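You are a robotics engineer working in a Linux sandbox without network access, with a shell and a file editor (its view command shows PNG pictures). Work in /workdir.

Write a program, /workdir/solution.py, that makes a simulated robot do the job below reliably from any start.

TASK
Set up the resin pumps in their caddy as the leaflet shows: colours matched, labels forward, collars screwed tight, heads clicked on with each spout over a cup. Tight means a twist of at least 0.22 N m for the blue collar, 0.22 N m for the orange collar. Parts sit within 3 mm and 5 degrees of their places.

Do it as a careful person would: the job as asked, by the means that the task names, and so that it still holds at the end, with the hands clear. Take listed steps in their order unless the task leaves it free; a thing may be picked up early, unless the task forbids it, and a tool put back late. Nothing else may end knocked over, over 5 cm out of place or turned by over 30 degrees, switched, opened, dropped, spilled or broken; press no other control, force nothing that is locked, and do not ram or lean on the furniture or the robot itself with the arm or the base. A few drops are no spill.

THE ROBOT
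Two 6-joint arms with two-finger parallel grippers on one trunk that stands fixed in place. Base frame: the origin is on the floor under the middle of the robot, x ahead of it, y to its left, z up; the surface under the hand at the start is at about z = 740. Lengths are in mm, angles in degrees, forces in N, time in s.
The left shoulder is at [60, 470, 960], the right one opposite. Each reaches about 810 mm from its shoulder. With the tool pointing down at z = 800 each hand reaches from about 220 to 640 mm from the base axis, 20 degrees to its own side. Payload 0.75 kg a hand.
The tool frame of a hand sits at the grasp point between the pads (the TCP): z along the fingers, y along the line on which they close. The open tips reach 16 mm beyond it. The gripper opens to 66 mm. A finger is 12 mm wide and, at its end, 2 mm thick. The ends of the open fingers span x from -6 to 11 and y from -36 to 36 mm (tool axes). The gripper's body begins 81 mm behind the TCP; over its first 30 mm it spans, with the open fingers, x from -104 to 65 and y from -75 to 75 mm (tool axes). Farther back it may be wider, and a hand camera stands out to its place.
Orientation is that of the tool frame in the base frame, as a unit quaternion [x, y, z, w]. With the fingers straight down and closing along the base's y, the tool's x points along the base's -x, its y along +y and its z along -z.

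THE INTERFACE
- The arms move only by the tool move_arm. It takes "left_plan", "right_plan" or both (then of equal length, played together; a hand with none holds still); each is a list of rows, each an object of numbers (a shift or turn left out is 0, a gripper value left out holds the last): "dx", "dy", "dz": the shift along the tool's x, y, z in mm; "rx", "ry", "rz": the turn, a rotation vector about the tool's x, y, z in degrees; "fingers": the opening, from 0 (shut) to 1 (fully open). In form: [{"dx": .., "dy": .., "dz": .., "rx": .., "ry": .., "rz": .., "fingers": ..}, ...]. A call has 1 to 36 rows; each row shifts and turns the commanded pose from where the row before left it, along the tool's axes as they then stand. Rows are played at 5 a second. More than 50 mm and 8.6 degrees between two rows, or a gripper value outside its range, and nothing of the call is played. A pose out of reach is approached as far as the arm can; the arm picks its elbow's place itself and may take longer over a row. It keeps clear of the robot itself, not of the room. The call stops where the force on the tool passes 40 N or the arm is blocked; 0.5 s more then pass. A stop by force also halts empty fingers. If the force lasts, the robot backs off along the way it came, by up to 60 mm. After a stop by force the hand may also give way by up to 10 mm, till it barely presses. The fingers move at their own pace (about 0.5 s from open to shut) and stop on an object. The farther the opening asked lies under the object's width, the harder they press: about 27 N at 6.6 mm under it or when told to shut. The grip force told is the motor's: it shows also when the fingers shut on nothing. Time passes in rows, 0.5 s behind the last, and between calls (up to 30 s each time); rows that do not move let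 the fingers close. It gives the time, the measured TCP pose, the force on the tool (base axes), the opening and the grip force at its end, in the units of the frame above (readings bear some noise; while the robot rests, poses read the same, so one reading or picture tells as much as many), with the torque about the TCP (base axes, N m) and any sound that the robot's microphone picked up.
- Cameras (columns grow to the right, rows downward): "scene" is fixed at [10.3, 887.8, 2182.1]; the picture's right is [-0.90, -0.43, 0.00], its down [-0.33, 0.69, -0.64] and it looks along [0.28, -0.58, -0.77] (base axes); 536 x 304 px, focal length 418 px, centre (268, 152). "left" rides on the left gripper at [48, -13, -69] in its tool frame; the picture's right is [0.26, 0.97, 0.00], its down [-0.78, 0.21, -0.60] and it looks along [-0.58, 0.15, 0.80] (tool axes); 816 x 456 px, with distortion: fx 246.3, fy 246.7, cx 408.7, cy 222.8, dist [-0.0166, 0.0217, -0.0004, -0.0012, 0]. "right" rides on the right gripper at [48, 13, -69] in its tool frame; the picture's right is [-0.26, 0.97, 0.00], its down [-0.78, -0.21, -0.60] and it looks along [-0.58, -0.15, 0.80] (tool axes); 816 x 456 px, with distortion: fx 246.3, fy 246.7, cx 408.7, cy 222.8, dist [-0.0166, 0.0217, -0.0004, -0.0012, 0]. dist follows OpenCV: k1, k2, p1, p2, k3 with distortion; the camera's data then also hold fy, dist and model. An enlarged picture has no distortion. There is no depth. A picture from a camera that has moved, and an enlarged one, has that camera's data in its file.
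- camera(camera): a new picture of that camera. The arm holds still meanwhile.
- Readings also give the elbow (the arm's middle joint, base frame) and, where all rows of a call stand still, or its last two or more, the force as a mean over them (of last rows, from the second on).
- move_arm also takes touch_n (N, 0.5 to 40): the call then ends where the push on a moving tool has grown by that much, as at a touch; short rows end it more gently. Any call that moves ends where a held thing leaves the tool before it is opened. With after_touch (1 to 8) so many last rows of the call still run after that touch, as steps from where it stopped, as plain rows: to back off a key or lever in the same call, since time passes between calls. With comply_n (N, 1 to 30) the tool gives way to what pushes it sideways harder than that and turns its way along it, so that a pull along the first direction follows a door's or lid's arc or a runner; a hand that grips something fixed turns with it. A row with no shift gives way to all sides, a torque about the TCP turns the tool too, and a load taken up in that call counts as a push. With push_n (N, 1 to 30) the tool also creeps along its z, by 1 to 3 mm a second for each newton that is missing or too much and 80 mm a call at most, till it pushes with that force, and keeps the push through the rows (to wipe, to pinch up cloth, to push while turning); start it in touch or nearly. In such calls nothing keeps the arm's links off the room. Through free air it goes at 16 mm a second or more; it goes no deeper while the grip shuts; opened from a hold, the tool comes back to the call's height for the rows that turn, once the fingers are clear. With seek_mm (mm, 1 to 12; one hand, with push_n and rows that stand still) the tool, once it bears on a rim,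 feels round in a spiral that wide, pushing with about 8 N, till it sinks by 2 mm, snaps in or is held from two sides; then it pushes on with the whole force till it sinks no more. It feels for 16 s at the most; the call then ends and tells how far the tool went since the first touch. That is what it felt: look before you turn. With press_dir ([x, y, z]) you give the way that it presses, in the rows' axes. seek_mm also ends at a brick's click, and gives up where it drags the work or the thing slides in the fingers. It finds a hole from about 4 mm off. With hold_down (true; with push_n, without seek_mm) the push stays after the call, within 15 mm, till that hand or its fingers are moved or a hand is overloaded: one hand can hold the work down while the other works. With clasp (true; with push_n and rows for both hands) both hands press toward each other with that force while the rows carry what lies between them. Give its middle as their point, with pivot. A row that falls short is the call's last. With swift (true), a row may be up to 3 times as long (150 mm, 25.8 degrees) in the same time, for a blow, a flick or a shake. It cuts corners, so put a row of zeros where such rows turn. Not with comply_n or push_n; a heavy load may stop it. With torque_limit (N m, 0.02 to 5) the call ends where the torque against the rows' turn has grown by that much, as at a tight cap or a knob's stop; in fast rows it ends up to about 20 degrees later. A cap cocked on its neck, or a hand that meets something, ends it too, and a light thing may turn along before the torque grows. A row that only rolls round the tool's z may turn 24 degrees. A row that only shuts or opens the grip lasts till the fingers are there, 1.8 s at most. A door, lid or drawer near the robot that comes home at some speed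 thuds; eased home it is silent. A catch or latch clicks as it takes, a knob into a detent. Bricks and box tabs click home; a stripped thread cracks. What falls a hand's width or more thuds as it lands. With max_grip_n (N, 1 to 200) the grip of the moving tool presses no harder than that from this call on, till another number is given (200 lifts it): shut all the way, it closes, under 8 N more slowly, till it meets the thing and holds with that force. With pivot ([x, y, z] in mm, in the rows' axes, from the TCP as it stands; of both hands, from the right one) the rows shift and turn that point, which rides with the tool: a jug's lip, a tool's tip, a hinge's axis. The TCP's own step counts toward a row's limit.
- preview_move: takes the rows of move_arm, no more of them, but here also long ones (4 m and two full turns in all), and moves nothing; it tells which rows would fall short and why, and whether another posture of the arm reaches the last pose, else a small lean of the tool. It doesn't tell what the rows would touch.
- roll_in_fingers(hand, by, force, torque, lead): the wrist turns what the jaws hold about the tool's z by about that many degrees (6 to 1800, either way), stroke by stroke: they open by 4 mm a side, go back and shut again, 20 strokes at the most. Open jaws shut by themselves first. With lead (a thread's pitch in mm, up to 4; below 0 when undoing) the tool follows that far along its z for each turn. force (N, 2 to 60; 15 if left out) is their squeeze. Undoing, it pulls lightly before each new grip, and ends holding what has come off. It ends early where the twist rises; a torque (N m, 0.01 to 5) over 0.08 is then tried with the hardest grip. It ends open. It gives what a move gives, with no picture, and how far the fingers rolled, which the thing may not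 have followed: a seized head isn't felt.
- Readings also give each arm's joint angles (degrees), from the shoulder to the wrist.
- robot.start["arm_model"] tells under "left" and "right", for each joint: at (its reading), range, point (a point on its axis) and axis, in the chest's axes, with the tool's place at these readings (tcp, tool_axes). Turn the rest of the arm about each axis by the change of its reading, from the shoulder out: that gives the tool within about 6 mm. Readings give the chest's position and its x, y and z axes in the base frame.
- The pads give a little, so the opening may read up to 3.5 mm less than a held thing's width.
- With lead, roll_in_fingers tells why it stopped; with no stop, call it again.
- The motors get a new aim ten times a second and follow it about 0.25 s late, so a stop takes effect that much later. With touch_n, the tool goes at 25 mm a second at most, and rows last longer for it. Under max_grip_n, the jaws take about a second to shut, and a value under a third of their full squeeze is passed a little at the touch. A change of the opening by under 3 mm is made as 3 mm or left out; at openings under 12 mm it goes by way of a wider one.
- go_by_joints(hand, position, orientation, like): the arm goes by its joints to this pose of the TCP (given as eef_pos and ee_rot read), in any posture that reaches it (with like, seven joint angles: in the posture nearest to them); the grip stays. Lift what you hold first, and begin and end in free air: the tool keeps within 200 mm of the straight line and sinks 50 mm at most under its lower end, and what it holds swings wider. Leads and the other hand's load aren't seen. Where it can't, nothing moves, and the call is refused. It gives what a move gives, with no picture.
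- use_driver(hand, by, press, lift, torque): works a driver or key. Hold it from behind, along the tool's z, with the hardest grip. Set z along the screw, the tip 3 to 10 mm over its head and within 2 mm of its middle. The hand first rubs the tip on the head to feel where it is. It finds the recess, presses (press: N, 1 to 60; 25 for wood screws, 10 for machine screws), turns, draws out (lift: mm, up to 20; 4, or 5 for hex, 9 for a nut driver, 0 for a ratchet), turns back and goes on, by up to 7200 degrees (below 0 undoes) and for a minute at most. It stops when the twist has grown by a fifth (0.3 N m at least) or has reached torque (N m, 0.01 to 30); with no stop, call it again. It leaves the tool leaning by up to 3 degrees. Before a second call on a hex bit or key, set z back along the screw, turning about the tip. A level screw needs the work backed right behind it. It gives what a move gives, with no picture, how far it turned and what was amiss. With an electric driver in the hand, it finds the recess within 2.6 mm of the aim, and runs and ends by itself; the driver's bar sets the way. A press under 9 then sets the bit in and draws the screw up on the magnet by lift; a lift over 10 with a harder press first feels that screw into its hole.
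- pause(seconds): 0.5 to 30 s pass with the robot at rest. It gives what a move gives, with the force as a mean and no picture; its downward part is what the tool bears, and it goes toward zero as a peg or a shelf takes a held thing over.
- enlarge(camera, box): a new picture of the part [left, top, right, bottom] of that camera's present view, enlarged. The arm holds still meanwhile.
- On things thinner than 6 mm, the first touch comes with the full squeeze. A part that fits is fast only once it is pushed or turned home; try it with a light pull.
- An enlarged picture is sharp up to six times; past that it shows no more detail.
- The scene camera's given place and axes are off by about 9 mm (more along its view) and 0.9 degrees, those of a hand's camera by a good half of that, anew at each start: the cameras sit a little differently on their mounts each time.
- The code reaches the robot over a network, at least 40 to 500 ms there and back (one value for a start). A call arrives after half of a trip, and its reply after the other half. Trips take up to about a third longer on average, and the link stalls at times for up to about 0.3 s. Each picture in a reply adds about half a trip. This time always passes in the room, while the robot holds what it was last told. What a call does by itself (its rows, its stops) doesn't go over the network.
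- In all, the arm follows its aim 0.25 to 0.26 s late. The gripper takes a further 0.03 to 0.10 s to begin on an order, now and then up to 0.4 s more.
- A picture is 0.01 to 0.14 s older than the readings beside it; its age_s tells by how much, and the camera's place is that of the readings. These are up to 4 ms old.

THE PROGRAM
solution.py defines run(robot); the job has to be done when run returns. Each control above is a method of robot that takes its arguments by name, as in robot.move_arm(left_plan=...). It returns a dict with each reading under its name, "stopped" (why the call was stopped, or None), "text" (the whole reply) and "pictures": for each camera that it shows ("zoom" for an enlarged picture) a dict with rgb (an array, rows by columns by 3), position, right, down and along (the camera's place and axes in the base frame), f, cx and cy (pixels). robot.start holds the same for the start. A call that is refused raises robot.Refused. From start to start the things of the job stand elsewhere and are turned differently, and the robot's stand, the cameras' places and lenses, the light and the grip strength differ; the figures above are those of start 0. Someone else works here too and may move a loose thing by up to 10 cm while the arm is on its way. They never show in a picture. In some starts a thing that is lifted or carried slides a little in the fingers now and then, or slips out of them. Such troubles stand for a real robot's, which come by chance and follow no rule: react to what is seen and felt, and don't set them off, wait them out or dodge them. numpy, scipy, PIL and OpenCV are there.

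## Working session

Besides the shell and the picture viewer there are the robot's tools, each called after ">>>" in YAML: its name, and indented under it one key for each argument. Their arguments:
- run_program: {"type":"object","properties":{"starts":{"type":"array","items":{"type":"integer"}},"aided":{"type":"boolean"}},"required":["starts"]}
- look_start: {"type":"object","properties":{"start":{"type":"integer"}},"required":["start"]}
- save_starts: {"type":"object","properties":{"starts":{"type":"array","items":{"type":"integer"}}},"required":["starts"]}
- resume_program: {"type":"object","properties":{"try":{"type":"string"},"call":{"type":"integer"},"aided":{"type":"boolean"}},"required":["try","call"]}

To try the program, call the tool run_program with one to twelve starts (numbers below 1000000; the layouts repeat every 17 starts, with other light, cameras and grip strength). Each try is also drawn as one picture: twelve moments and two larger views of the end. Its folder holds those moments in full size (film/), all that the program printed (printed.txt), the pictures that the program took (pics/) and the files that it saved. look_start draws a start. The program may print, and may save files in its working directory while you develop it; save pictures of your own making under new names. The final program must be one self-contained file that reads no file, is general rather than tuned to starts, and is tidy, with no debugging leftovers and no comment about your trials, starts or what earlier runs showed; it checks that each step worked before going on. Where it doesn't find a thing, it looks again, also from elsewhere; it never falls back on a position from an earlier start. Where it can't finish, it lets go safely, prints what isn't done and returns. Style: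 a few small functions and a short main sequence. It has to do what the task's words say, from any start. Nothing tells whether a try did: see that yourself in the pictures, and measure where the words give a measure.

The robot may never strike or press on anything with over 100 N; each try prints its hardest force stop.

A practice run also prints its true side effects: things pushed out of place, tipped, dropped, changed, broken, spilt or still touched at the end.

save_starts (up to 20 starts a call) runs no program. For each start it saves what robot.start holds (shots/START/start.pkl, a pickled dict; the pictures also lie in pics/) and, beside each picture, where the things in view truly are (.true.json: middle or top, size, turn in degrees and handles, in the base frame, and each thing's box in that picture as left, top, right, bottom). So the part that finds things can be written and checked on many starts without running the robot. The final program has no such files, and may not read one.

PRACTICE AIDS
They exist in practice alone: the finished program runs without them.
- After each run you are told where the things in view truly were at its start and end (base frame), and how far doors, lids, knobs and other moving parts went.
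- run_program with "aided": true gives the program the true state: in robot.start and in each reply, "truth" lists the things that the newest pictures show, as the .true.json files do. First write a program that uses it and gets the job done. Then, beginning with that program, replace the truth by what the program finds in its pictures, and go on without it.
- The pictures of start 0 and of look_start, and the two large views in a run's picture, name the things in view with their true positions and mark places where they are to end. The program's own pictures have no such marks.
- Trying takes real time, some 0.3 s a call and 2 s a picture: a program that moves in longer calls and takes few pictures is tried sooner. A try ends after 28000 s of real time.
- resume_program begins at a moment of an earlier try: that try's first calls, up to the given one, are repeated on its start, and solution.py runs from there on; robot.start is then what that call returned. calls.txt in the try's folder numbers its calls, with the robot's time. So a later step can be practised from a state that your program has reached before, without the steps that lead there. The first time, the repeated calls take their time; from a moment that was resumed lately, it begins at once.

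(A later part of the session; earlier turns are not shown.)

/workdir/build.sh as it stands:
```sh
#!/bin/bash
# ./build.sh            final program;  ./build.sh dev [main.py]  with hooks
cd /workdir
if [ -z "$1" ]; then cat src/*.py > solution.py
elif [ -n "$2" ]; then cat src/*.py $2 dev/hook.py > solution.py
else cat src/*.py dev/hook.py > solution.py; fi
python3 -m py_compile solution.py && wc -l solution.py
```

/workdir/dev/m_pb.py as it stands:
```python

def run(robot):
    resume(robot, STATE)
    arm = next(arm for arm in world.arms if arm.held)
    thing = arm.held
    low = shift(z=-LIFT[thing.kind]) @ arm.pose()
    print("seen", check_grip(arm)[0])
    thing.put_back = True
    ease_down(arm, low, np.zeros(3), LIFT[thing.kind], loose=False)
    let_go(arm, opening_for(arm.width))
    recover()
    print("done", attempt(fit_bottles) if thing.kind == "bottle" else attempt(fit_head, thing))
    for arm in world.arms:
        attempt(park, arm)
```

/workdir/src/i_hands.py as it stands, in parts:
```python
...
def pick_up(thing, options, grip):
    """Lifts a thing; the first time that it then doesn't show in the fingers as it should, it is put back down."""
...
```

```bash
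cd /workdir; W=170 dev/lg 054_start5115 0 40 | grep -v "PIC" | head -70; diff -r src /tmp/src_049
```

```text
[1] << refit 0
[1] fine [-0.1 -0.4 -3. ] z 830.2
[2] left 3 [658.2, 109.2, 830.0] F [-11.6, 9.3, 5.8] w 55.8 
[2] fine [-0.8 -0.6 0. ] z 829.9
[3] left 3 [658.4, 108.9, 829.7] F [-11.1, 8.1, 5.7] w 55.8 
[3] fine [-1. -0.4 0. ] z 829.6
[4] left 3 [658.8, 108.9, 829.4] F [-12.7, 9.7, 5.5] w 55.8 
[4] fine [-1.3 -0.4 -3. ] z 829.3
[5] left 3 [658.9, 109.0, 829.3] F [-0.1, 0.4, 5.3] w 55.8 
[5] fine [-0. -0. -3.] z 829.2
[6] left 3 [659.3, 108.9, 828.8] F [-12.6, 10.1, 5.4] w 55.8 
[6] fine [-0. -0. -3.] z 828.7
[7] left 3 [659.8, 108.7, 828.3] F [-7.9, 6.7, 8.4] w 55.8 
[8] left 4 [660.4, 108.8, 828.1] F [5.6, -4.8, 4.0] w 55.8 
[8] << ease_down 42.3
[8] >> let_go left 66.0
[9] left 2 [660.6, 109.4, 829.8] F [-0.4, -0.3, 0.5] w 65.7 
[10] left 7 [626.2, 105.7, 862.4] F [13.8, -10.4, -3.5] w 65.7 
[10] >> recover
[10] 
NoneType: None

[10] >> locate caddy 1
[11] left 18 [268.2, 480.7, 1000.4] F [5.8, -1.7, 1.3] w 65.7 
[12] right 12 [381.9, -160.6, 924.3] F [-7.6, -5.2, -0.4] w 66.0 
[13] caddy q 0.95 seen 0.73 chi 1 [5.2 2.6 0. ] tilt 0/0 yaw 172/172
[13] >> install orange bottle
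[13] >> locate orange bottle 1
[14] right 5 [330.5, -151.0, 929.7] F [4.1, 3.8, -2.2] w 66.0 
[15] orange bottle q 0.93 seen 0.89 chi 1 [4.4 3.4 0.3] tilt 0/0 yaw -98/172
[15] SITS orange bottle [1. 0.3 0.3 0. ]
[15] >> install blue bottle
[15] >> locate blue bottle 1
[16] right 12 [263.6, -483.7, 998.2] F [5.6, 1.9, 2.4] w 66.0 
[17] left 17 [614.0, 141.1, 937.1] F [-4.0, 3.2, 1.1] w 65.7 
[18] << refit 0
[19] blue bottle q 0.95 seen 1.00 chi 0 [1.5 5.5 -1.3] tilt 72/71 yaw -91/-91
[20] blue bottle q 0.92 seen 1.00 chi 3 [1.5 5.4 -0.6] tilt 72/71 yaw -91/-91
[20] SITS blue bottle [314.5 8.8 71.6 96.6]
[20] >> plan_transfer blue bottle 8
[20] << plan 11.1 left w56.0 h270 lean-120 at[-0. -8.7 50. ] w27.4 h120 lean-70 at[0. 0. 119.] [393.1 -110.4 755.9] cpu 2.0
[20] >> pick_up blue bottle 
[21] left 36 [621.1, 114.5, 877.3] F [0.6, -0.6, 2.1] w 65.7 
[22] left 5 [616.0, 112.7, 818.4] F [-8.5, 7.8, 3.6] w 65.7 
[23] left 3 [614.8, 108.0, 818.6] F [-7.1, 6.9, 1.9] w 65.7 
[24] blue bottle q 0.95 seen 0.92 chi 2 [2.6 5.3 0.1] tilt 71/71 yaw -91/-91
[25] left 5 [630.7, 109.4, 805.0] F [-9.4, 7.8, 3.8] w 65.7 
[26] blue bottle q 0.90 seen 0.91 chi 1 [2.5 5.6 0.1] tilt 71/71 yaw -91/-91
[27] left 5 [650.0, 108.8, 790.1] F [-11.1, 8.9, 4.0] w 65.7 
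[28] left 2 {'max_grip_n': 200} [650.3, 109.3, 790.1] F [-10.3, 7.0, 4.6] w 55.8 
[29] left 9 [647.7, 111.9, 824.2] F [13.5, -11.4, -10.7] w 55.8 
[30] blue bottle q 0.91 seen 0.91 chi 0 [1.7 5.6 0.1] tilt 72/72 yaw -90/-91
[30] >> hand_over left 27.4
[31] left 22 [268.7, 11.2, 1094.9] F [6.5, -7.6, -5.9] w 55.8 
[32] blue bottle q 0.92 seen 0.91 chi 7 [1.8 1.4 -1.3] tilt 26/25 yaw 176/175
[33] right 16 [302.0, -71.7, 1140.9] F [-5.7, -4.2, -2.1] w 47.1 
[34] right 5 [284.6, -71.5, 1144.7] F [6.7, 4.5, 0.0] w 47.1 
[35] blue bottle q 0.87 seen 0.87 chi 6 [2.6 2.4 -1.8] tilt 26/25 yaw 176/175
[36] right 5 [278.2, -49.1, 1142.7] F [-4.7, -5.5, -2.0] w 47.1 
[37] blue bottle q 0.86 seen 0.80 chi 1 [2.5 1.6 -1.7] tilt 26/25 yaw 176/175
[38] right 4 [276.6, -50.0, 1148.8] F [2.3, 1.2, -2.6] w 47.1 
[39] right 4 [276.7, -49.9, 1142.8] F [0.3, 0.9, 2.7] w 47.1 
[40] right 6 [266.5, -26.1, 1146.7] F [-5.0, -4.7, -1.1] w 47.1 
diff -r src/b_world.py /tmp/src_049/b_world.py
79d78
<         self.put_back = False  # it has been put back down for sliding in the fingers
diff -r src/i_hands.py /tmp/src_049/i_hands.py
68d67
<     """Lifts a thing; the first time that it then doesn't show in the fingers as it should, it is put back down."""
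77,83c76,77
<     low = arm.pose()
<     slide(arm, shift(z=LIFT[thing.kind]) @ low, 10)
<     if not (check_grip(arm)[0] or thing.kind == "pump" or thing.put_back):
<         thing.put_back = True
<         ease_down(arm, low, np.zeros(3), LIFT[thing.kind], loose=False)
<         let_go(arm, opening_for(width))
<         raise Trouble(f"the {thing} has slid in the fingers")
---
>     slide(arm, shift(z=LIFT[thing.kind]) @ arm.pose(), 10)
>     check_grip(arm)
315,316c309,310
<     """Leaves what the hand holds in a free place far from the caddy or where it came from, as low as the hand can go."""
<     thing, caddy = arm.held, world.one("caddy")
---
>     """Lifts what the hand holds and leaves it in a free place or where it came from, as low as the hand can go."""
>     thing = arm.held
319,320c313
<     places = sorted(rest_places(thing), key=lambda place: -norm(place.pose()[:3, 3] - caddy.middle()))
<     places += [Place(thing, None, thing.taken_from, (LIFT[thing.kind], 10)), *lying_places(arm)]
---
>     places = [*rest_places(thing), Place(thing, None, thing.taken_from, (LIFT[thing.kind], 10)), *lying_places(arm)]
328c321
<     """Empties the hands after a step has gone wrong, and sees whether the caddy has been moved."""
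---
>     """Empties the hands after a step has gone wrong."""
338d330
<     locate(world.one("caddy"), 1)
diff -r src/z_main.py /tmp/src_049/z_main.py
14,18c14
<     """Sets the bottles in their pockets; if someone has moved the empty caddy, it is first drawn back."""
<     bottles, strayed = world.all("bottle"), norm(world.one("caddy").pose()[:2, 3] - WORK_PLACE[:2])
<     if strayed > 40 and all(bottle.known and not bottle.parent for bottle in bottles):
<         bring_caddy()
<     for bottle in sorted(bottles, key=lambda bottle: bottle.middle()[0]):
---
>     for bottle in sorted(world.all("bottle"), key=lambda bottle: bottle.middle()[0]):
```

```bash
cd /workdir; dev/mkres 046_start1732 p168 dev/m_pb.py
```

```text
2618 solution.py
```

>>> resume_program:
  try: "046_start1732"
  call: 569
  aided: true

```text
start 1732: the program ran to its end; ended at 1205 s after 106 calls; force stops 0; side effects: none; picture: runs/055_start1732/film.png
truly, at the start (base frame, mm): pump caddy middle [517.0, -94.0, 760.0], turned -91.0 degrees; square resin bottle middle [668.0, 106.0, 791.0], turned -91.0 degrees; blue pump middle [603.0, -383.0, 830.0], turned -90.0 degrees; dosing cup middle [484.0, 243.0, 769.0], turned -18.0 degrees; square hardener bottle middle [614.0, 188.0, 812.0], turned -86.0 degrees; orange pump middle [602.0, -303.0, 830.0], turned -90.0 degrees; dosing cup middle [531.0, 63.0, 769.0], turned -89.0 degrees; blue collar middle [635.0, -234.0, 753.0], turned -159.0 degrees; blue pump head middle [357.0, -311.0, 752.0], turned 144.0 degrees; orange collar middle [592.0, -436.0, 757.0], turned 109.0 degrees; orange pump head middle [505.0, -456.0, 752.0], turned 31.0 degrees; pump board middle [528.0, -343.0, 806.0], turned -90.0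 degrees
truly, at the end (base frame, mm): pump caddy middle [319.0, -75.0, 760.0], turned -179.0 degrees; square resin bottle middle [375.0, -103.0, 820.0], turned 180.0 degrees; dosing cup middle [483.0, 244.0, 769.0], turned -19.0 degrees; square hardener bottle middle [265.0, -104.0, 820.0], turned -180.0 degrees; orange pump middle [265.0, -104.0, 842.0], turned -60.0 degrees; dosing cup middle [529.0, 64.0, 769.0], turned -89.0 degrees; blue collar middle [375.0, -103.0, 880.0], turned -13.0 degrees; blue pump head middle [374.0, -77.0, 921.0], turned -180.0 degrees; orange collar middle [265.0, -104.0, 880.0], turned 130.0 degrees; orange pump head middle [264.0, -78.0, 921.0], turned -179.0 degrees; pump board middle [536.0, -354.0, 806.0], turned -87.0 degrees
seen False
done True
```

```bash
cd /workdir; dev/brief 055; W=150 dev/lg 055_start1732 0 32 | grep -v "PIC\|fine" | head -50; dev/mkres 046_start1705 p179 dev/m_pb.py
```

```text
055_start1732 calls 106 drags -1
[1] << refit 0
[2] right 3 [474.5, -463.3, 790.0] F [-0.7, 0.4, 2.2] w 14.8 
[3] right 3 [474.6, -463.3, 787.6] F [0.6, 0.3, 3.3] w 14.8 
[4] right 3 [474.1, -463.7, 783.8] F [-2.1, -0.2, 2.6] w 14.8 
[5] right 3 [473.9, -463.6, 780.7] F [-0.7, 0.0, 2.6] w 14.8 
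[6] right 3 [473.9, -463.7, 777.6] F [-1.7, 0.1, 3.7] w 14.8 
[7] right 3 [473.1, -463.8, 774.0] F [-3.9, -0.5, 3.5] w 14.8 
[8] right 3 [473.5, -464.0, 771.4] F [-2.1, 0.4, 4.1] w 14.8 
[9] right 3 [473.3, -464.1, 768.2] F [-2.8, -1.4, 3.0] w 14.8 
[10] right 3 [473.2, -464.0, 765.4] F [-2.2, -0.6, 3.1] w 14.8 
[11] right 3 [476.4, -462.7, 764.2] F [-0.5, 0.9, 5.4] w 14.8 
[12] right 3 [476.9, -463.1, 764.0] F [-1.9, -0.2, 8.8] w 14.8 
[13] right 3 [477.1, -462.4, 762.2] F [-2.9, 0.8, 11.6] w 15.1 
[14] right 4 [477.2, -462.5, 762.0] F [2.7, 1.4, 4.3] w 14.8 
[14] << ease_down 8.9
[14] >> let_go right 35.1
[15] right 2 [476.7, -463.8, 762.6] F [-0.4, 0.3, 2.0] w 34.4 
[16] right 6 [469.7, -442.8, 801.7] F [7.3, 1.9, -5.0] w 35.0 
[16] >> recover
[16] 
NoneType: None

[16] >> locate caddy 1
[17] right 14 [288.7, -122.3, 952.7] F [-2.7, -4.6, 0.0] w 65.8 
[18] caddy q 0.85 seen 0.38 chi 3 [2.9 3.7 -0. ] tilt 0/0 yaw -179/-179
[18] >> install orange head orange
[18] >> locate orange head 1
[19] right 13 [477.4, -408.0, 843.8] F [-6.5, -2.1, 2.4] w 65.8 
[20] << refit 0
[21] orange head q 0.93 seen 1.00 chi 9 [4. 2.9 -2.1] tilt 91/90 yaw 31/32
[22] orange head q 0.92 seen 1.00 chi 1 [3.9 3. -1.9] tilt 91/90 yaw 31/32
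[22] SITS orange head [424.6 -156.4 90.6 -59.8]
[22] >> plan_transfer orange head 8
[22] << plan 5.4 right w17.0 h270 lean70 at[0. 9.4 5.4] None [267.5 -100.6 908.2] cpu 2.8
[22] >> pick_up orange head 
[23] right 27 [487.5, -484.6, 800.3] F [-8.3, 1.7, 1.7] w 37.0 
[24] orange head q 0.90 seen 0.76 chi 2 [4.8 3.4 -1.6] tilt 91/90 yaw 31/32
[25] right 5 [486.3, -481.5, 783.5] F [2.1, -0.8, 2.2] w 37.0 
[26] orange head q 0.90 seen 0.71 chi 1 [4.9 3.4 -1.5] tilt 91/90 yaw 31/32
[27] right 5 [481.3, -473.7, 760.8] F [0.8, -1.2, 4.8] w 36.7 
[28] right 2 {'max_grip_n': 200} [481.2, -472.8, 760.2] F [-1.3, -0.8, 5.5] w 19.9 
[29] right 8 [479.8, -473.2, 798.7] F [-1.3, -0.3, -4.7] w 19.6 
[30] orange head q 0.94 seen 0.52 chi 0 [4.7 3.6 -2. ] tilt 91/90 yaw 31/35
[30] >> set_down right 
[31] right 27 [255.5, -97.7, 947.9] F [0.1, -6.6, 1.5] w 19.3 
[32] orange head q 0.85 seen 0.51 chi 0 [3.5 4. 2.2] tilt 2/4 yaw 91/-180
[32] >> call_watcher right 
2618 solution.py
```

>>> resume_program:
  try: "046_start1705"
  call: 607
  aided: true

```text
start 1705: the program ran to its end; ended at 1287 s after 98 calls; force stops 0; side effects: none; picture: runs/056_start1705/film.png
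truly, at the start (base frame, mm): pump caddy middle [518.0, -95.0, 760.0], turned -90.0 degrees; square resin bottle middle [664.0, 181.0, 768.0], turned -8.0 degrees; blue pump middle [570.0, -397.0, 830.0], turned -88.0 degrees; dosing cup middle [460.0, 142.0, 769.0], turned 104.0 degrees; square hardener bottle middle [470.0, 252.0, 812.0], turned -117.0 degrees; orange pump middle [568.0, -317.0, 830.0], turned -88.0 degrees; dosing cup middle [563.0, 91.0, 769.0], turned 45.0 degrees; blue collar middle [520.0, -268.0, 757.0], turned -35.0 degrees; blue pump head middle [379.0, -377.0, 752.0], turned 174.0 degrees; orange collar middle [609.0, -450.0, 754.0], turned 21.0 degrees; orange pump head middle [441.0, -512.0, 752.0], turned -67.0 degrees; bottle board middle [467.0, 161.0, 744.0], turned -71.0 degrees; pump board middle [494.0, -359.0, 806.0], turned -88.0 degrees
truly, at the end (base frame, mm): pump caddy middle [341.0, -75.0, 760.0], turned 180.0 degrees; square resin bottle middle [396.0, -103.0, 820.0], turned 180.0 degrees; blue pump middle [396.0, -103.0, 842.0], turned -61.0 degrees; dosing cup middle [460.0, 141.0, 769.0], turned 104.0 degrees; square hardener bottle middle [286.0, -103.0, 820.0], turned 179.0 degrees; orange pump middle [286.0, -103.0, 842.0], turned -64.0 degrees; dosing cup middle [563.0, 91.0, 769.0], turned 45.0 degrees; blue collar middle [396.0, -103.0, 880.0], turned 136.0 degrees; blue pump head middle [396.0, -77.0, 921.0], turned 179.0 degrees; orange collar middle [286.0, -103.0, 880.0], turned 86.0 degrees; orange pump head middle [286.0, -77.0, 921.0], turned 180.0 degrees; pump board middle [494.0, -359.0, 806.0], turned -88.0 degrees
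seen False
done True
```

```bash
cd /workdir; rm -rf /tmp/src_057; cp -r src /tmp/src_057; ./build.sh; cp solution.py /tmp/solution_057.py; awk 'length>128' solution.py | wc -l; ./build.sh dev
```

```text
2481 solution.py
0
2601 solution.py
```

>>> run_program:
  starts: [6800,6801,6802,6803,6804,6805,6806,6807,6808,6809,6810,6811]
  aided: true

```text
start 6800: the program ran to its end; ended at 1446 s after 776 calls; force stops 0; side effects: none; picture: runs/057_start6800/film.png
truly, at the start (base frame, mm): pump caddy middle [482.0, -96.0, 760.0], turned -165.0 degrees; square resin bottle middle [627.0, 120.0, 812.0], turned -43.0 degrees; blue pump middle [621.0, -404.0, 830.0], turned -87.0 degrees; dosing cup middle [490.0, 148.0, 769.0], turned -107.0 degrees; square hardener bottle middle [512.0, 238.0, 812.0], turned -83.0 degrees; orange pump middle [616.0, -324.0, 830.0], turned -87.0 degrees; dosing cup middle [399.0, 272.0, 756.0], turned 65.0 degrees; blue collar middle [421.0, -298.0, 754.0], turned 157.0 degrees; blue pump head middle [514.0, -355.0, 771.0], turned 93.0 degrees; orange collar middle [432.0, -445.0, 755.0], turned 174.0 degrees; orange pump head middle [537.0, -470.0, 753.0], turned -111.0 degrees; pump board middle [543.0, -368.0, 806.0], turned -87.0 degrees; bottle board middle [531.0, 173.0, 744.0], turned -97.0 degrees
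truly, at the end (base frame, mm): pump caddy middle [328.0, -72.0, 760.0], turned 180.0 degrees; square resin bottle middle [383.0, -100.0, 820.0], turned 179.0 degrees; dosing cup middle [384.0, -40.0, 777.0], turned -168.0 degrees; square hardener bottle middle [273.0, -100.0, 820.0], turned 179.0 degrees; dosing cup middle [272.0, -37.0, 777.0], turned 136.0 degrees; blue collar middle [383.0, -100.0, 880.0], turned -45.0 degrees; blue pump head middle [383.0, -73.0, 921.0], turned -179.0 degrees; orange collar middle [273.0, -100.0, 880.0], turned -75.0 degrees; orange pump head middle [273.0, -74.0, 921.0], turned -180.0 degrees; pump board middle [542.0, -369.0, 806.0], turned -86.0 degrees
All done.

start 6801: the program ran to its end; ended at 642 s after 307 calls; force stops 0; side effects: none; picture: runs/057_start6801/film.png
truly, at the start (base frame, mm): pump caddy middle [535.0, -86.0, 760.0], turned -87.0 degrees; square resin bottle middle [691.0, 128.0, 768.0], turned -94.0 degrees; blue pump middle [540.0, -423.0, 830.0], turned -98.0 degrees; dosing cup middle [372.0, 95.0, 756.0], turned 79.0 degrees; square hardener bottle middle [417.0, 208.0, 812.0], turned 36.0 degrees; orange pump middle [551.0, -344.0, 830.0], turned -98.0 degrees; dosing cup middle [494.0, 193.0, 769.0], turned 168.0 degrees; blue collar middle [495.0, -413.0, 757.0], turned -9.0 degrees; blue pump head middle [327.0, -396.0, 753.0], turned -77.0 degrees; orange collar middle [400.0, -319.0, 757.0], turned 132.0 degrees; orange pump head middle [398.0, -522.0, 752.0], turned -107.0 degrees; bottle board middle [516.0, 150.0, 744.0], turned -91.0 degrees; pump board middle [471.0, -373.0, 806.0], turned -98.0 degrees
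truly, at the end (base frame, mm): pump caddy middle [342.0, -79.0, 760.0], turned 180.0 degrees; square resin bottle middle [658.0, 26.0, 768.0], turned -44.0 degrees; blue pump middle [540.0, -423.0, 830.0], turned -98.0 degrees; dosing cup middle [372.0, 95.0, 756.0], turned 79.0 degrees; square hardener bottle middle [287.0, -108.0, 820.0], turned -180.0 degrees; orange pump middle [551.0, -344.0, 830.0], turned -98.0 degrees; dosing cup middle [492.0, 194.0, 769.0], turned 168.0 degrees; blue collar middle [495.0, -413.0, 757.0], turned -9.0 degrees; blue pump head middle [327.0, -396.0, 753.0], turned -77.0 degrees; orange collar middle [400.0, -319.0, 757.0], turned 132.0 degrees; orange pump head middle [398.0, -522.0, 752.0], turned -107.0 degrees; pump board middle [471.0, -373.0, 806.0], turned -98.0 degrees
the left arm was stopped: stopped in row 7 (left hand): the held thing left the tool; the commanded pose is now the measured one
no grip takes the blue bottle
no grip takes the blue bottle
no grip takes the blue bottle
no grip takes the blue bottle
no grip takes the blue bottle
Not done: bottles in their pockets, blue pump in its bottle, orange pump in its bottle, blue collar tight, orange collar tight, blue head clicked on, orange head clicked on, cup under the blue spout, cup under the orange spout, last look

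start 6802: the program ran to its end; ended at 1306 s after 762 calls; force stops 0; side effects: none; picture: runs/057_start6802/film.png
truly, at the start (base frame, mm): pump caddy middle [625.0, -94.0, 760.0], turned -103.0 degrees; square resin bottle middle [670.0, 126.0, 812.0], turned 176.0 degrees; blue pump middle [642.0, -388.0, 830.0], turned -93.0 degrees; dosing cup middle [456.0, 58.0, 769.0], turned -93.0 degrees; square hardener bottle middle [610.0, 238.0, 812.0], turned -111.0 degrees; orange pump middle [647.0, -308.0, 830.0], turned -93.0 degrees; dosing cup middle [497.0, 142.0, 769.0], turned 81.0 degrees; blue collar middle [634.0, -446.0, 757.0], turned 133.0 degrees; blue pump head middle [501.0, -327.0, 758.0], turned -123.0 degrees; orange collar middle [458.0, -250.0, 754.0], turned -85.0 degrees; orange pump head middle [558.0, -413.0, 758.0], turned 108.0 degrees; bottle board middle [562.0, 154.0, 744.0], turned -90.0 degrees; pump board middle [570.0, -343.0, 806.0], turned -93.0 degrees
truly, at the end (base frame, mm): pump caddy middle [328.0, -70.0, 760.0], turned -179.0 degrees; square resin bottle middle [384.0, -97.0, 820.0], turned -180.0 degrees; dosing cup middle [384.0, -36.0, 777.0], turned -147.0 degrees; square hardener bottle middle [274.0, -98.0, 820.0], turned 180.0 degrees; dosing cup middle [273.0, -39.0, 777.0], turned -4.0 degrees; blue collar middle [384.0, -97.0, 880.0], turned 139.0 degrees; blue pump head middle [383.0, -72.0, 921.0], turned -179.0 degrees; orange collar middle [274.0, -98.0, 880.0], turned -27.0 degrees; orange pump head middle [273.0, -73.0, 921.0], turned -180.0 degrees; pump board middle [570.0, -343.0, 806.0], turned -94.0 degrees
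All done.

start 6803: the program ran to its end; ended at 1585 s after 827 calls; force stops 0; side effects: none; picture: runs/057_start6803/film.png
truly, at the start (base frame, mm): pump caddy middle [537.0, -101.0, 760.0], turned -89.0 degrees; square resin bottle middle [479.0, 187.0, 812.0], turned 87.0 degrees; blue pump middle [599.0, -381.0, 830.0], turned -86.0 degrees; dosing cup middle [462.0, 64.0, 769.0], turned -40.0 degrees; square hardener bottle middle [619.0, 232.0, 812.0], turned 51.0 degrees; orange pump middle [594.0, -301.0, 830.0], turned -86.0 degrees; dosing cup middle [370.0, 195.0, 756.0], turned 50.0 degrees; blue collar middle [421.0, -449.0, 754.0], turned -71.0 degrees; blue pump head middle [501.0, -381.0, 760.0], turned -71.0 degrees; orange collar middle [514.0, -271.0, 757.0], turned -67.0 degrees; orange pump head middle [496.0, -408.0, 771.0], turned 94.0 degrees; bottle board middle [507.0, 154.0, 744.0], turned -97.0 degrees; pump board middle [521.0, -346.0, 806.0], turned -86.0 degrees
truly, at the end (base frame, mm): pump caddy middle [336.0, -81.0, 760.0], turned -179.0 degrees; square resin bottle middle [392.0, -108.0, 820.0], turned 180.0 degrees; dosing cup middle [391.0, -46.0, 777.0], turned -97.0 degrees; square hardener bottle middle [282.0, -110.0, 820.0], turned 180.0 degrees; dosing cup middle [280.0, -47.0, 777.0], turned 100.0 degrees; blue collar middle [392.0, -108.0, 880.0], turned -46.0 degrees; blue pump head middle [391.0, -82.0, 921.0], turned -179.0 degrees; orange collar middle [282.0, -110.0, 880.0], turned 128.0 degrees; orange pump head middle [282.0, -83.0, 921.0], turned 179.0 degrees; pump board middle [525.0, -344.0, 806.0], turned -86.0 degrees
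All done.

start 6804: the program ran to its end; ended at 1616 s after 833 calls; force stops 0; side effects: none; picture: runs/057_start6804/film.png
truly, at the start (base frame, mm): pump caddy middle [536.0, -50.0, 760.0], turned -10.0 degrees; square resin bottle middle [586.0, 122.0, 812.0], turned 122.0 degrees; blue pump middle [621.0, -330.0, 830.0], turned -85.0 degrees; dosing cup middle [423.0, 140.0, 769.0], turned 19.0 degrees; square hardener bottle middle [529.0, 219.0, 812.0], turned -13.0 degrees; orange pump middle [614.0, -250.0, 830.0], turned -85.0 degrees; dosing cup middle [435.0, 273.0, 769.0], turned -27.0 degrees; blue collar middle [562.0, -188.0, 755.0], turned -146.0 degrees; blue pump head middle [491.0, -297.0, 758.0], turned 94.0 degrees; orange collar middle [420.0, -234.0, 755.0], turned -176.0 degrees; orange pump head middle [519.0, -359.0, 771.0], turned 95.0 degrees; pump board middle [542.0, -296.0, 806.0], turned -85.0 degrees; bottle board middle [512.0, 212.0, 744.0], turned -102.0 degrees; leaflet middle [797.0, -102.0, 873.0], turned -92.0 degrees
truly, at the end (base frame, mm): pump caddy middle [331.0, -78.0, 760.0], turned 175.0 degrees; square resin bottle middle [384.0, -110.0, 820.0], turned 175.0 degrees; dosing cup middle [391.0, -50.0, 777.0], turned -32.0 degrees; square hardener bottle middle [273.0, -101.0, 820.0], turned 174.0 degrees; dosing cup middle [278.0, -40.0, 777.0], turned -74.0 degrees; blue collar middle [384.0, -110.0, 880.0], turned 159.0 degrees; blue pump head middle [387.0, -83.0, 921.0], turned 173.0 degrees; orange collar middle [273.0, -101.0, 880.0], turned -141.0 degrees; orange pump head middle [276.0, -74.0, 921.0], turned 174.0 degrees; pump board middle [540.0, -297.0, 806.0],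 turned -85.0 degrees; bottle board middle [512.0, 212.0, 744.0], turned -102.0 degrees
All done.

start 6805: the program ran to its end; ended at 1724 s after 802 calls; force stops 0; side effects: none; picture: runs/057_start6805/film.png
truly, at the start (base frame, mm): pump caddy middle [518.0, -95.0, 760.0], turned -90.0 degrees; square resin bottle middle [664.0, 181.0, 768.0], turned -8.0 degrees; blue pump middle [570.0, -397.0, 830.0], turned -88.0 degrees; dosing cup middle [460.0, 142.0, 769.0], turned 104.0 degrees; square hardener bottle middle [470.0, 252.0, 812.0], turned -117.0 degrees; orange pump middle [568.0, -317.0, 830.0], turned -88.0 degrees; dosing cup middle [563.0, 91.0, 769.0], turned 45.0 degrees; blue collar middle [520.0, -268.0, 757.0], turned -35.0 degrees; blue pump head middle [379.0, -377.0, 752.0], turned 174.0 degrees; orange collar middle [609.0, -450.0, 754.0], turned 21.0 degrees; orange pump head middle [441.0, -512.0, 752.0], turned -67.0 degrees; bottle board middle [467.0, 161.0, 744.0], turned -71.0 degrees; pump board middle [494.0, -359.0, 806.0], turned -88.0 degrees
truly, at the end (base frame, mm): pump caddy middle [323.0, -70.0, 760.0], turned -180.0 degrees; square resin bottle middle [378.0, -98.0, 820.0], turned 180.0 degrees; blue pump middle [378.0, -98.0, 842.0], turned -57.0 degrees; dosing cup middle [377.0, -36.0, 777.0], turned 107.0 degrees; square hardener bottle middle [268.0, -99.0, 820.0], turned 180.0 degrees; orange pump middle [269.0, -98.0, 842.0], turned -57.0 degrees; dosing cup middle [267.0, -37.0, 777.0], turned 15.0 degrees; blue collar middle [378.0, -98.0, 880.0], turned -46.0 degrees; blue pump head middle [378.0, -72.0, 921.0], turned -180.0 degrees; orange collar middle [268.0, -99.0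, 880.0], turned 87.0 degrees; orange pump head middle [269.0, -72.0, 921.0], turned 180.0 degrees; pump board middle [494.0, -359.0, 806.0], turned -88.0 degrees
All done.

start 6806: the program ran to its end; ended at 1574 s after 895 calls; force stops 0; side effects: none; picture: runs/057_start6806/film.png
truly, at the start (base frame, mm): pump caddy middle [576.0, -98.0, 760.0], turned 84.0 degrees; square resin bottle middle [550.0, 118.0, 812.0], turned -60.0 degrees; blue pump middle [595.0, -391.0, 830.0], turned -93.0 degrees; dosing cup middle [451.0, 126.0, 769.0], turned 10.0 degrees; square hardener bottle middle [617.0, 224.0, 812.0], turned -111.0 degrees; orange pump middle [599.0, -311.0, 830.0], turned -93.0 degrees; dosing cup middle [448.0, 220.0, 769.0], turned -8.0 degrees; blue collar middle [535.0, -282.0, 757.0], turned -93.0 degrees; blue pump head middle [501.0, -366.0, 758.0], turned 99.0 degrees; orange collar middle [400.0, -409.0, 754.0], turned -21.0 degrees; orange pump head middle [506.0, -443.0, 755.0], turned -63.0 degrees; bottle board middle [517.0, 140.0, 744.0], turned -92.0 degrees; pump board middle [522.0, -347.0, 806.0], turned -93.0 degrees
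truly, at the end (base frame, mm): pump caddy middle [333.0, -82.0, 760.0], turned 180.0 degrees; square resin bottle middle [388.0, -110.0, 820.0], turned 179.0 degrees; dosing cup middle [391.0, -49.0, 777.0], turned -53.0 degrees; square hardener bottle middle [279.0, -110.0, 820.0], turned 179.0 degrees; dosing cup middle [279.0, -49.0, 777.0], turned -49.0 degrees; blue collar middle [388.0, -110.0, 880.0], turned -104.0 degrees; blue pump head middle [389.0, -83.0, 921.0], turned 178.0 degrees; orange collar middle [279.0, -110.0, 880.0], turned 45.0 degrees; orange pump head middle [279.0, -84.0, 921.0], turned -180.0 degrees; pump board middle [522.0, -349.0, 806.0], turned -93.0 degrees
the caddy is not where it was
the orange head cannot be set down as it is held
All done.

start 6807: the program ran to its end; ended at 1439 s after 815 calls; force stops 0; side effects: none; picture: runs/057_start6807/film.png
truly, at the start (base frame, mm): pump caddy middle [518.0, -95.0, 760.0], turned -90.0 degrees; square resin bottle middle [618.0, 80.0, 812.0], turned 1.0 degrees; blue pump middle [593.0, -394.0, 830.0], turned -86.0 degrees; dosing cup middle [474.0, 147.0, 769.0], turned -172.0 degrees; square hardener bottle middle [571.0, 216.0, 812.0], turned -114.0 degrees; orange pump middle [588.0, -314.0, 830.0], turned -86.0 degrees; dosing cup middle [456.0, 255.0, 769.0], turned -179.0 degrees; blue collar middle [625.0, -252.0, 753.0], turned -168.0 degrees; blue pump head middle [537.0, -407.0, 758.0], turned 180.0 degrees; orange collar middle [401.0, -379.0, 755.0], turned 128.0 degrees; orange pump head middle [454.0, -493.0, 753.0], turned -16.0 degrees; bottle board middle [538.0, 168.0, 744.0], turned -91.0 degrees; pump board middle [516.0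, -359.0, 806.0], turned -86.0 degrees
truly, at the end (base frame, mm): pump caddy middle [340.0, -88.0, 760.0], turned -180.0 degrees; square resin bottle middle [395.0, -116.0, 820.0], turned -178.0 degrees; blue pump middle [395.0, -115.0, 842.0], turned -114.0 degrees; dosing cup middle [397.0, -54.0, 777.0], turned 113.0 degrees; square hardener bottle middle [286.0, -116.0, 820.0], turned 179.0 degrees; orange pump middle [285.0, -116.0, 842.0], turned -66.0 degrees; dosing cup middle [285.0, -57.0, 777.0], turned 153.0 degrees; blue collar middle [395.0, -116.0, 880.0], turned -69.0 degrees; blue pump head middle [395.0, -89.0, 921.0], turned 179.0 degrees; orange collar middle [286.0, -116.0, 880.0], turned 59.0 degrees; orange pump head middle [286.0, -90.0, 921.0], turned 179.0 degrees; pump board middle [513.0, -357.0, 806.0], turned -87.0 degrees
All done.

start 6808: the program ran to its end; ended at 1473 s after 872 calls; force stops 0; side effects: none; picture: runs/057_start6808/film.png
truly, at the start (base frame, mm): pump caddy middle [518.0, -95.0, 760.0], turned -90.0 degrees; square resin bottle middle [599.0, 62.0, 812.0], turned 75.0 degrees; blue pump middle [587.0, -401.0, 830.0], turned -91.0 degrees; dosing cup middle [472.0, 66.0, 769.0], turned -104.0 degrees; square hardener bottle middle [531.0, 345.0, 768.0], turned -89.0 degrees; orange pump middle [589.0, -321.0, 830.0], turned -91.0 degrees; dosing cup middle [371.0, 257.0, 756.0], turned -96.0 degrees; blue collar middle [406.0, -361.0, 757.0], turned -135.0 degrees; blue pump head middle [514.0, -355.0, 768.0], turned -118.0 degrees; orange collar middle [465.0, -261.0, 757.0], turned 126.0 degrees; orange pump head middle [427.0, -524.0, 752.0], turned 102.0 degrees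; bottle board middle [518.0, 150.0, 744.0], turned -90.0 degrees; pump board middle [513.0, -360.0, 806.0], turned -91.0 degrees
truly, at the end (base frame, mm): pump caddy middle [330.0, -83.0, 760.0], turned -175.0 degrees; square resin bottle middle [388.0, -106.0, 820.0], turned -175.0 degrees; dosing cup middle [381.0, -44.0, 777.0], turned -170.0 degrees; square hardener bottle middle [278.0, -116.0, 820.0], turned -176.0 degrees; dosing cup middle [272.0, -55.0, 777.0], turned 50.0 degrees; blue collar middle [388.0, -106.0, 880.0], turned -169.0 degrees; blue pump head middle [386.0, -80.0, 921.0], turned -177.0 degrees; orange collar middle [278.0, -116.0, 880.0], turned -35.0 degrees; orange pump head middle [277.0, -91.0, 921.0], turned -177.0 degrees; pump board middle [513.0, -360.0, 806.0], turned -91.0 degrees
All done.

start 6809: the program ran to its end; ended at 1326 s after 746 calls; force stops 0; side effects: none; picture: runs/057_start6809/film.png
truly, at the start (base frame, mm): pump caddy middle [584.0, -39.0, 760.0], turned 20.0 degrees; square resin bottle middle [550.0, 172.0, 812.0], turned 172.0 degrees; blue pump middle [632.0, -344.0, 830.0], turned -97.0 degrees; dosing cup middle [442.0, 242.0, 756.0], turned 117.0 degrees; square hardener bottle middle [651.0, 312.0, 809.0], turned -133.0 degrees; orange pump middle [641.0, -265.0, 830.0], turned -97.0 degrees; dosing cup middle [523.0, 307.0, 769.0], turned -54.0 degrees; blue collar middle [466.0, -394.0, 754.0], turned -111.0 degrees; blue pump head middle [535.0, -278.0, 771.0], turned 83.0 degrees; orange collar middle [462.0, -236.0, 757.0], turned 99.0 degrees; orange pump head middle [500.0, -330.0, 758.0], turned -127.0 degrees; pump board middle [562.0, -296.0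, 806.0], turned -97.0 degrees
truly, at the end (base frame, mm): pump caddy middle [340.0, -74.0, 760.0], turned 178.0 degrees; square resin bottle middle [394.0, -104.0, 820.0], turned 177.0 degrees; dosing cup middle [397.0, -44.0, 777.0], turned -101.0 degrees; square hardener bottle middle [284.0, -99.0, 820.0], turned 177.0 degrees; orange pump middle [285.0, -100.0, 842.0], turned -89.0 degrees; dosing cup middle [287.0, -38.0, 777.0], turned -163.0 degrees; blue collar middle [394.0, -104.0, 880.0], turned -121.0 degrees; blue pump head middle [395.0, -78.0, 921.0], turned 177.0 degrees; orange collar middle [284.0, -99.0, 880.0], turned 3.0 degrees; orange pump head middle [287.0, -74.0, 921.0], turned 175.0 degrees; pump board middle [562.0, -311.0, 806.0], turned -92.0 degrees
All done.

start 6810: the program ran to its end; ended at 1454 s after 734 calls; force stops 0; side effects: none; picture: runs/057_start6810/film.png
truly, at the start (base frame, mm): pump caddy middle [547.0, -99.0, 760.0], turned -93.0 degrees; square resin bottle middle [470.0, 165.0, 812.0], turned -145.0 degrees; blue pump middle [589.0, -403.0, 830.0], turned -86.0 degrees; dosing cup middle [405.0, 74.0, 769.0], turned 103.0 degrees; square hardener bottle middle [552.0, 252.0, 812.0], turned 139.0 degrees; orange pump middle [584.0, -323.0, 830.0], turned -86.0 degrees; dosing cup middle [438.0, 281.0, 756.0], turned -168.0 degrees; blue collar middle [619.0, -269.0, 754.0], turned -168.0 degrees; blue pump head middle [412.0, -385.0, 758.0], turned 19.0 degrees; orange collar middle [399.0, -290.0, 757.0], turned 70.0 degrees; orange pump head middle [558.0, -497.0, 753.0], turned 20.0 degrees; pump board middle [512.0, -368.0, 806.0], turned -86.0 degrees; bottle board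 middle [501.0, 157.0, 744.0], turned -80.0 degrees
truly, at the end (base frame, mm): pump caddy middle [349.0, -94.0, 760.0], turned 176.0 degrees; square resin bottle middle [401.0, -126.0, 820.0], turned 175.0 degrees; dosing cup middle [405.0, -65.0, 777.0], turned 80.0 degrees; square hardener bottle middle [291.0, -118.0, 820.0], turned 175.0 degrees; dosing cup middle [296.0, -57.0, 777.0], turned 36.0 degrees; blue collar middle [401.0, -126.0, 880.0], turned -165.0 degrees; blue pump head middle [404.0, -100.0, 921.0], turned 174.0 degrees; orange collar middle [291.0, -118.0, 880.0], turned 68.0 degrees; orange pump head middle [294.0, -92.0, 921.0], turned 175.0 degrees; pump board middle [511.0, -368.0, 806.0], turned -86.0 degrees
All done.

start 6811: the program ran to its end; ended at 1335 s after 753 calls; force stops 1, the hardest at 42 N; side effects: none; picture: runs/057_start6811/film.png
truly, at the start (base frame, mm): pump caddy middle [570.0, -106.0, 760.0], turned -90.0 degrees; square resin bottle middle [579.0, 102.0, 812.0], turned -85.0 degrees; blue pump middle [595.0, -378.0, 830.0], turned -85.0 degrees; dosing cup middle [474.0, 111.0, 769.0], turned -56.0 degrees; square hardener bottle middle [495.0, 236.0, 812.0], turned 156.0 degrees; orange pump middle [588.0, -298.0, 830.0], turned -85.0 degrees; dosing cup middle [415.0, 212.0, 769.0], turned -12.0 degrees; blue collar middle [402.0, -257.0, 754.0], turned -13.0 degrees; blue pump head middle [369.0, -458.0, 752.0], turned -138.0 degrees; orange collar middle [602.0, -443.0, 755.0], turned 12.0 degrees; orange pump head middle [515.0, -400.0, 769.0], turned -64.0 degrees; bottle board middle [507.0, 137.0, 744.0], turned -94.0 degrees; pump board middle [517.0, -344.0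, 806.0], turned -85.0 degrees
truly, at the end (base frame, mm): pump caddy middle [320.0, -70.0, 760.0], turned -179.0 degrees; square resin bottle middle [376.0, -97.0, 820.0], turned -180.0 degrees; blue pump middle [376.0, -97.0, 842.0], turned -27.0 degrees; dosing cup middle [376.0, -37.0, 777.0], turned -149.0 degrees; square hardener bottle middle [265.0, -99.0, 820.0], turned -180.0 degrees; orange pump middle [265.0, -100.0, 842.0], turned -82.0 degrees; dosing cup middle [266.0, -37.0, 777.0], turned -47.0 degrees; blue collar middle [376.0, -97.0, 880.0], turned -100.0 degrees; blue pump head middle [376.0, -71.0, 921.0], turned -180.0 degrees; orange collar middle [265.0, -99.0, 880.0], turned 54.0 degrees; orange pump head middle [264.0, -74.0, 921.0], turned -178.0 degrees; pump board middle [516.0, -348.0, 806.0], turned -85.0 degrees
All done.
```

```bash
cd /workdir
dev/brief 057; W=170 dev/lg 057_start6801 170 290 | grep -v "PIC\|fine\|orange bottle q\|caddy q" | tail -95 | head -75
```

```text
057_start6800 [198] replan blue bottle  8; calls 773 drags 1
057_start6801 [89] STOP  arm was blocked; the commanded pose is now the measured one; [172] replan bottle  8; [206] replan orange bottle  8; [259] LEFT; [259] !! hand_over the left arm was stopped: stopped in row 7 (left hand): the held thing left the tool; the commanded pose is now the measured one; [259] LEFT; [259] !! install the left arm was stopped: stopped in row 7 (left hand): the held thing left the tool; the commanded pose is now the measured one; [259] LEFT; [271] replan blue bottle  8; [271] replan blue bottle  0; [271] replan blue bottle  -4; [271] >> draw_out blue bottle; [271] !! draw_out no grip takes the blue bottle; [279] replan blue bottle  8; [279] replan blue bottle  0; [279] replan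 blue bottle  -4; [279] >> draw_out blue bottle; [279] !! draw_out no grip takes the blue bottle; [287] replan blue bottle  8; [287] replan blue bottle  0; [287] replan blue bottle  -4; [287] >> draw_out blue bottle; [287] !! draw_out no grip takes the blue bottle; [295] replan blue bottle  8; [295] replan blue bottle  0; [295] replan blue bottle  -4; [295] >> draw_out blue bottle; [295] !! draw_out no grip takes the blue bottle; [303] replan blue bottle  8; [303] replan blue bottle  0; [303] replan blue bottle  -4; [303] >> draw_out blue bottle; [303] !! draw_out no grip takes the blue bottle; calls 307 drags 2
057_start6802 calls 761 drags 2
057_start6803 [223] replan bottle  8; [259] replan orange bottle  8; calls 824 drags 2
057_start6804 [80] LEFT; [297] again blue bottle  8; calls 833 drags 2
057_start6805 calls 801 drags 2
057_start6806 [82] STOP  arm was blocked; the commanded pose is now the measured one; [149] !! set_down the caddy is not where it was; [669] !! set_down the orange head cannot be set down as it is held; calls 892 drags 4
057_start6807 [201] replan blue bottle  8; [348] replan blue collar  8; [348] replan blue collar  0; [348] replan blue collar  -4; [348] >> draw_out blue collar; [361] again blue collar  -4; [370] replan blue collar  8; calls 814 drags 1
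057_start6808 [143] replan orange bottle  8; [226] replan bottle  8; [259] replan bottle  8; [293] replan blue bottle  8; calls 872 drags 1
057_start6809 calls 745 drags 2
057_start6810 [82] STOP  arm was blocked; the commanded pose is now the measured one; [300] replan blue collar  8; [300] replan blue collar  0; [300] replan blue collar  -4; [300] >> draw_out blue collar; [315] again blue collar  -4; [324] replan blue collar  8; calls 734 drags 1
057_start6811 [85] STOP at 42 N; calls 752 drags 2
[251] left 4 [631.9, 124.9, 802.4] F [10.7, -9.1, -5.8] w 66.1 
[252] blue bottle q 0.85 seen 0.72 chi 1 [-7.3 2.7 -1. ] tilt 90/90 yaw -94/-94
[253] left 6 [647.4, 122.4, 792.2] F [-9.7, 7.5, 4.1] w 66.1 
[254] blue bottle q 0.83 seen 0.70 chi 2 [-7.2 2.7 -1. ] tilt 90/90 yaw -94/-94
[255] left 5 [668.2, 122.5, 776.6] F [-11.6, 8.3, 5.2] w 66.1 
[256] left 2 {'max_grip_n': 200} [668.7, 122.1, 776.7] F [-2.2, 0.4, 2.7] w 55.7 
[257] left 9 [666.2, 126.2, 810.8] F [14.8, -12.5, -10.6] w 55.7 
[258] blue bottle q 0.87 seen 0.80 chi 0 [-6.7 2.5 -0.2] tilt 91/91 yaw -94/-94
[258] >> hand_over left 27.4
[259] left 24 [601.0, 14.3, 885.9] F [0.0, 1.3, -0.5] w 0.0 stopped in row 7 (left hand): the held thing left the tool; the commanded pose is now the measured one
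[259] !! hand_over the left arm was stopped: stopped in row 7 (left hand): the held thing left the tool; the commanded pose is now the measured one
[259] !! install the left arm was stopped: stopped in row 7 (left hand): the held thing left the tool; the commanded pose is now the measured one
[259] >> recover
[259] >> let_go left 66.0
[260] left 2 [600.6, 13.6, 886.1] F [-0.4, -1.2, -1.3] w 65.8 
[261] left 6 [573.3, 42.1, 908.0] F [9.3, -8.2, -3.5] w 65.8 
[261] >> locate caddy 1
[262] left 20 [274.7, 476.7, 1000.3] F [5.6, -1.1, 1.2] w 65.8 
[263] right 12 [314.8, -142.2, 997.1] F [-4.3, -6.6, -2.5] w 65.8 
[264] >> install orange bottle
[264] >> locate orange bottle 1
[265] right 5 [294.6, -152.8, 986.4] F [5.2, 6.8, 0.8] w 65.8 
[266] SITS orange bottle [0.5 -0.8 0.1 -0.1]
[266] >> install blue bottle
[266] >> locate blue bottle 1
[266] >> scan 15
[267] right 11 [275.6, -486.6, 1000.2] F [4.6, 1.0, 2.4] w 65.8 
[268] left 16 [556.1, 81.5, 980.3] F [-11.9, 9.1, -2.8] w 65.8 
[269] board q 0.97 seen 0.66 chi 15 [-6.8 3.3 -0.3] tilt 0/0 yaw 89/-91
[269] blue bottle q 0.88 seen 1.00 chi 0 [-5.3 2.7 -0.5] tilt 90/90 yaw -44/-44
[269] blue bottle q 0.88 seen 1.00 chi 0 [-5.3 2.7 -0.5] tilt 90/90 yaw -44/-44
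[270] left 6 [613.4, 67.8, 881.9] F [-13.7, 8.7, 0.3] w 65.8 
[271] blue bottle q 0.91 seen 1.00 chi 3 [-5.7 3. -0. ] tilt 90/90 yaw -44/-44
[271] SITS blue bottle [234.3 11.3 90. 135.6]
[271] >> plan_transfer blue bottle 8
[271] << plan none
[271] >> plan_transfer blue bottle 0
[271] << plan none
[271] >> plan_transfer blue bottle -4
[271] << plan none
[271] >> draw_out blue bottle
[271] !! draw_out no grip takes the blue bottle
[271] !! install no grip takes the blue bottle
[271] >> recover
[271] >> locate caddy 1
[272] left 19 [274.5, 476.7, 1000.3] F [6.3, -0.9, 1.8] w 65.8 
[273] right 13 [390.0, -144.6, 904.5] F [-8.2, -4.8, 0.1] w 65.8 
[274] >> install orange bottle
[274] >> locate orange bottle 1
[275] right 6 [334.2, -149.4, 909.1] F [8.0, 5.8, -1.2] w 65.8 
[276] SITS orange bottle [0.5 -0.7 0.2 -0. ]
[276] >> install blue bottle
[276] >> locate blue bottle 1
[277] right 12 [274.3, -486.2, 999.6] F [6.3, 1.0, 2.1] w 65.8 
[278] left 19 [612.3, 69.1, 876.6] F [-14.1, 10.4, -0.1] w 65.8 
[279] blue bottle q 0.91 seen 1.00 chi 1 [-5.8 3. -0.1] tilt 90/90 yaw -44/-44
[279] SITS blue bottle [234.3 11.3 90. 135.6]
[279] >> plan_transfer blue bottle 8
[279] << plan none
[279] >> plan_transfer blue bottle 0
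[279] << plan none
[279] >> plan_transfer blue bottle -4
[279] << plan none
[279] >> draw_out blue bottle
[279] !! draw_out no grip takes the blue bottle
[279] !! install no grip takes the blue bottle
[279] >> recover
[279] >> locate caddy 1
[280] left 19 [274.5, 478.6, 1000.3] F [6.3, -1.1, 1.5] w 65.8 
[281] right 12 [390.0, -143.5, 907.6] F [-7.6, -5.6, 0.3] w 65.8 
[282] >> install orange bottle
[282] >> locate orange bottle 1
[283] right 6 [334.2, -151.5, 908.5] F [7.9, 4.7, -2.2] w 65.8 
[284] SITS orange bottle [0.4 -0.7 0.3 0. ]
[284] >> install blue bottle
```

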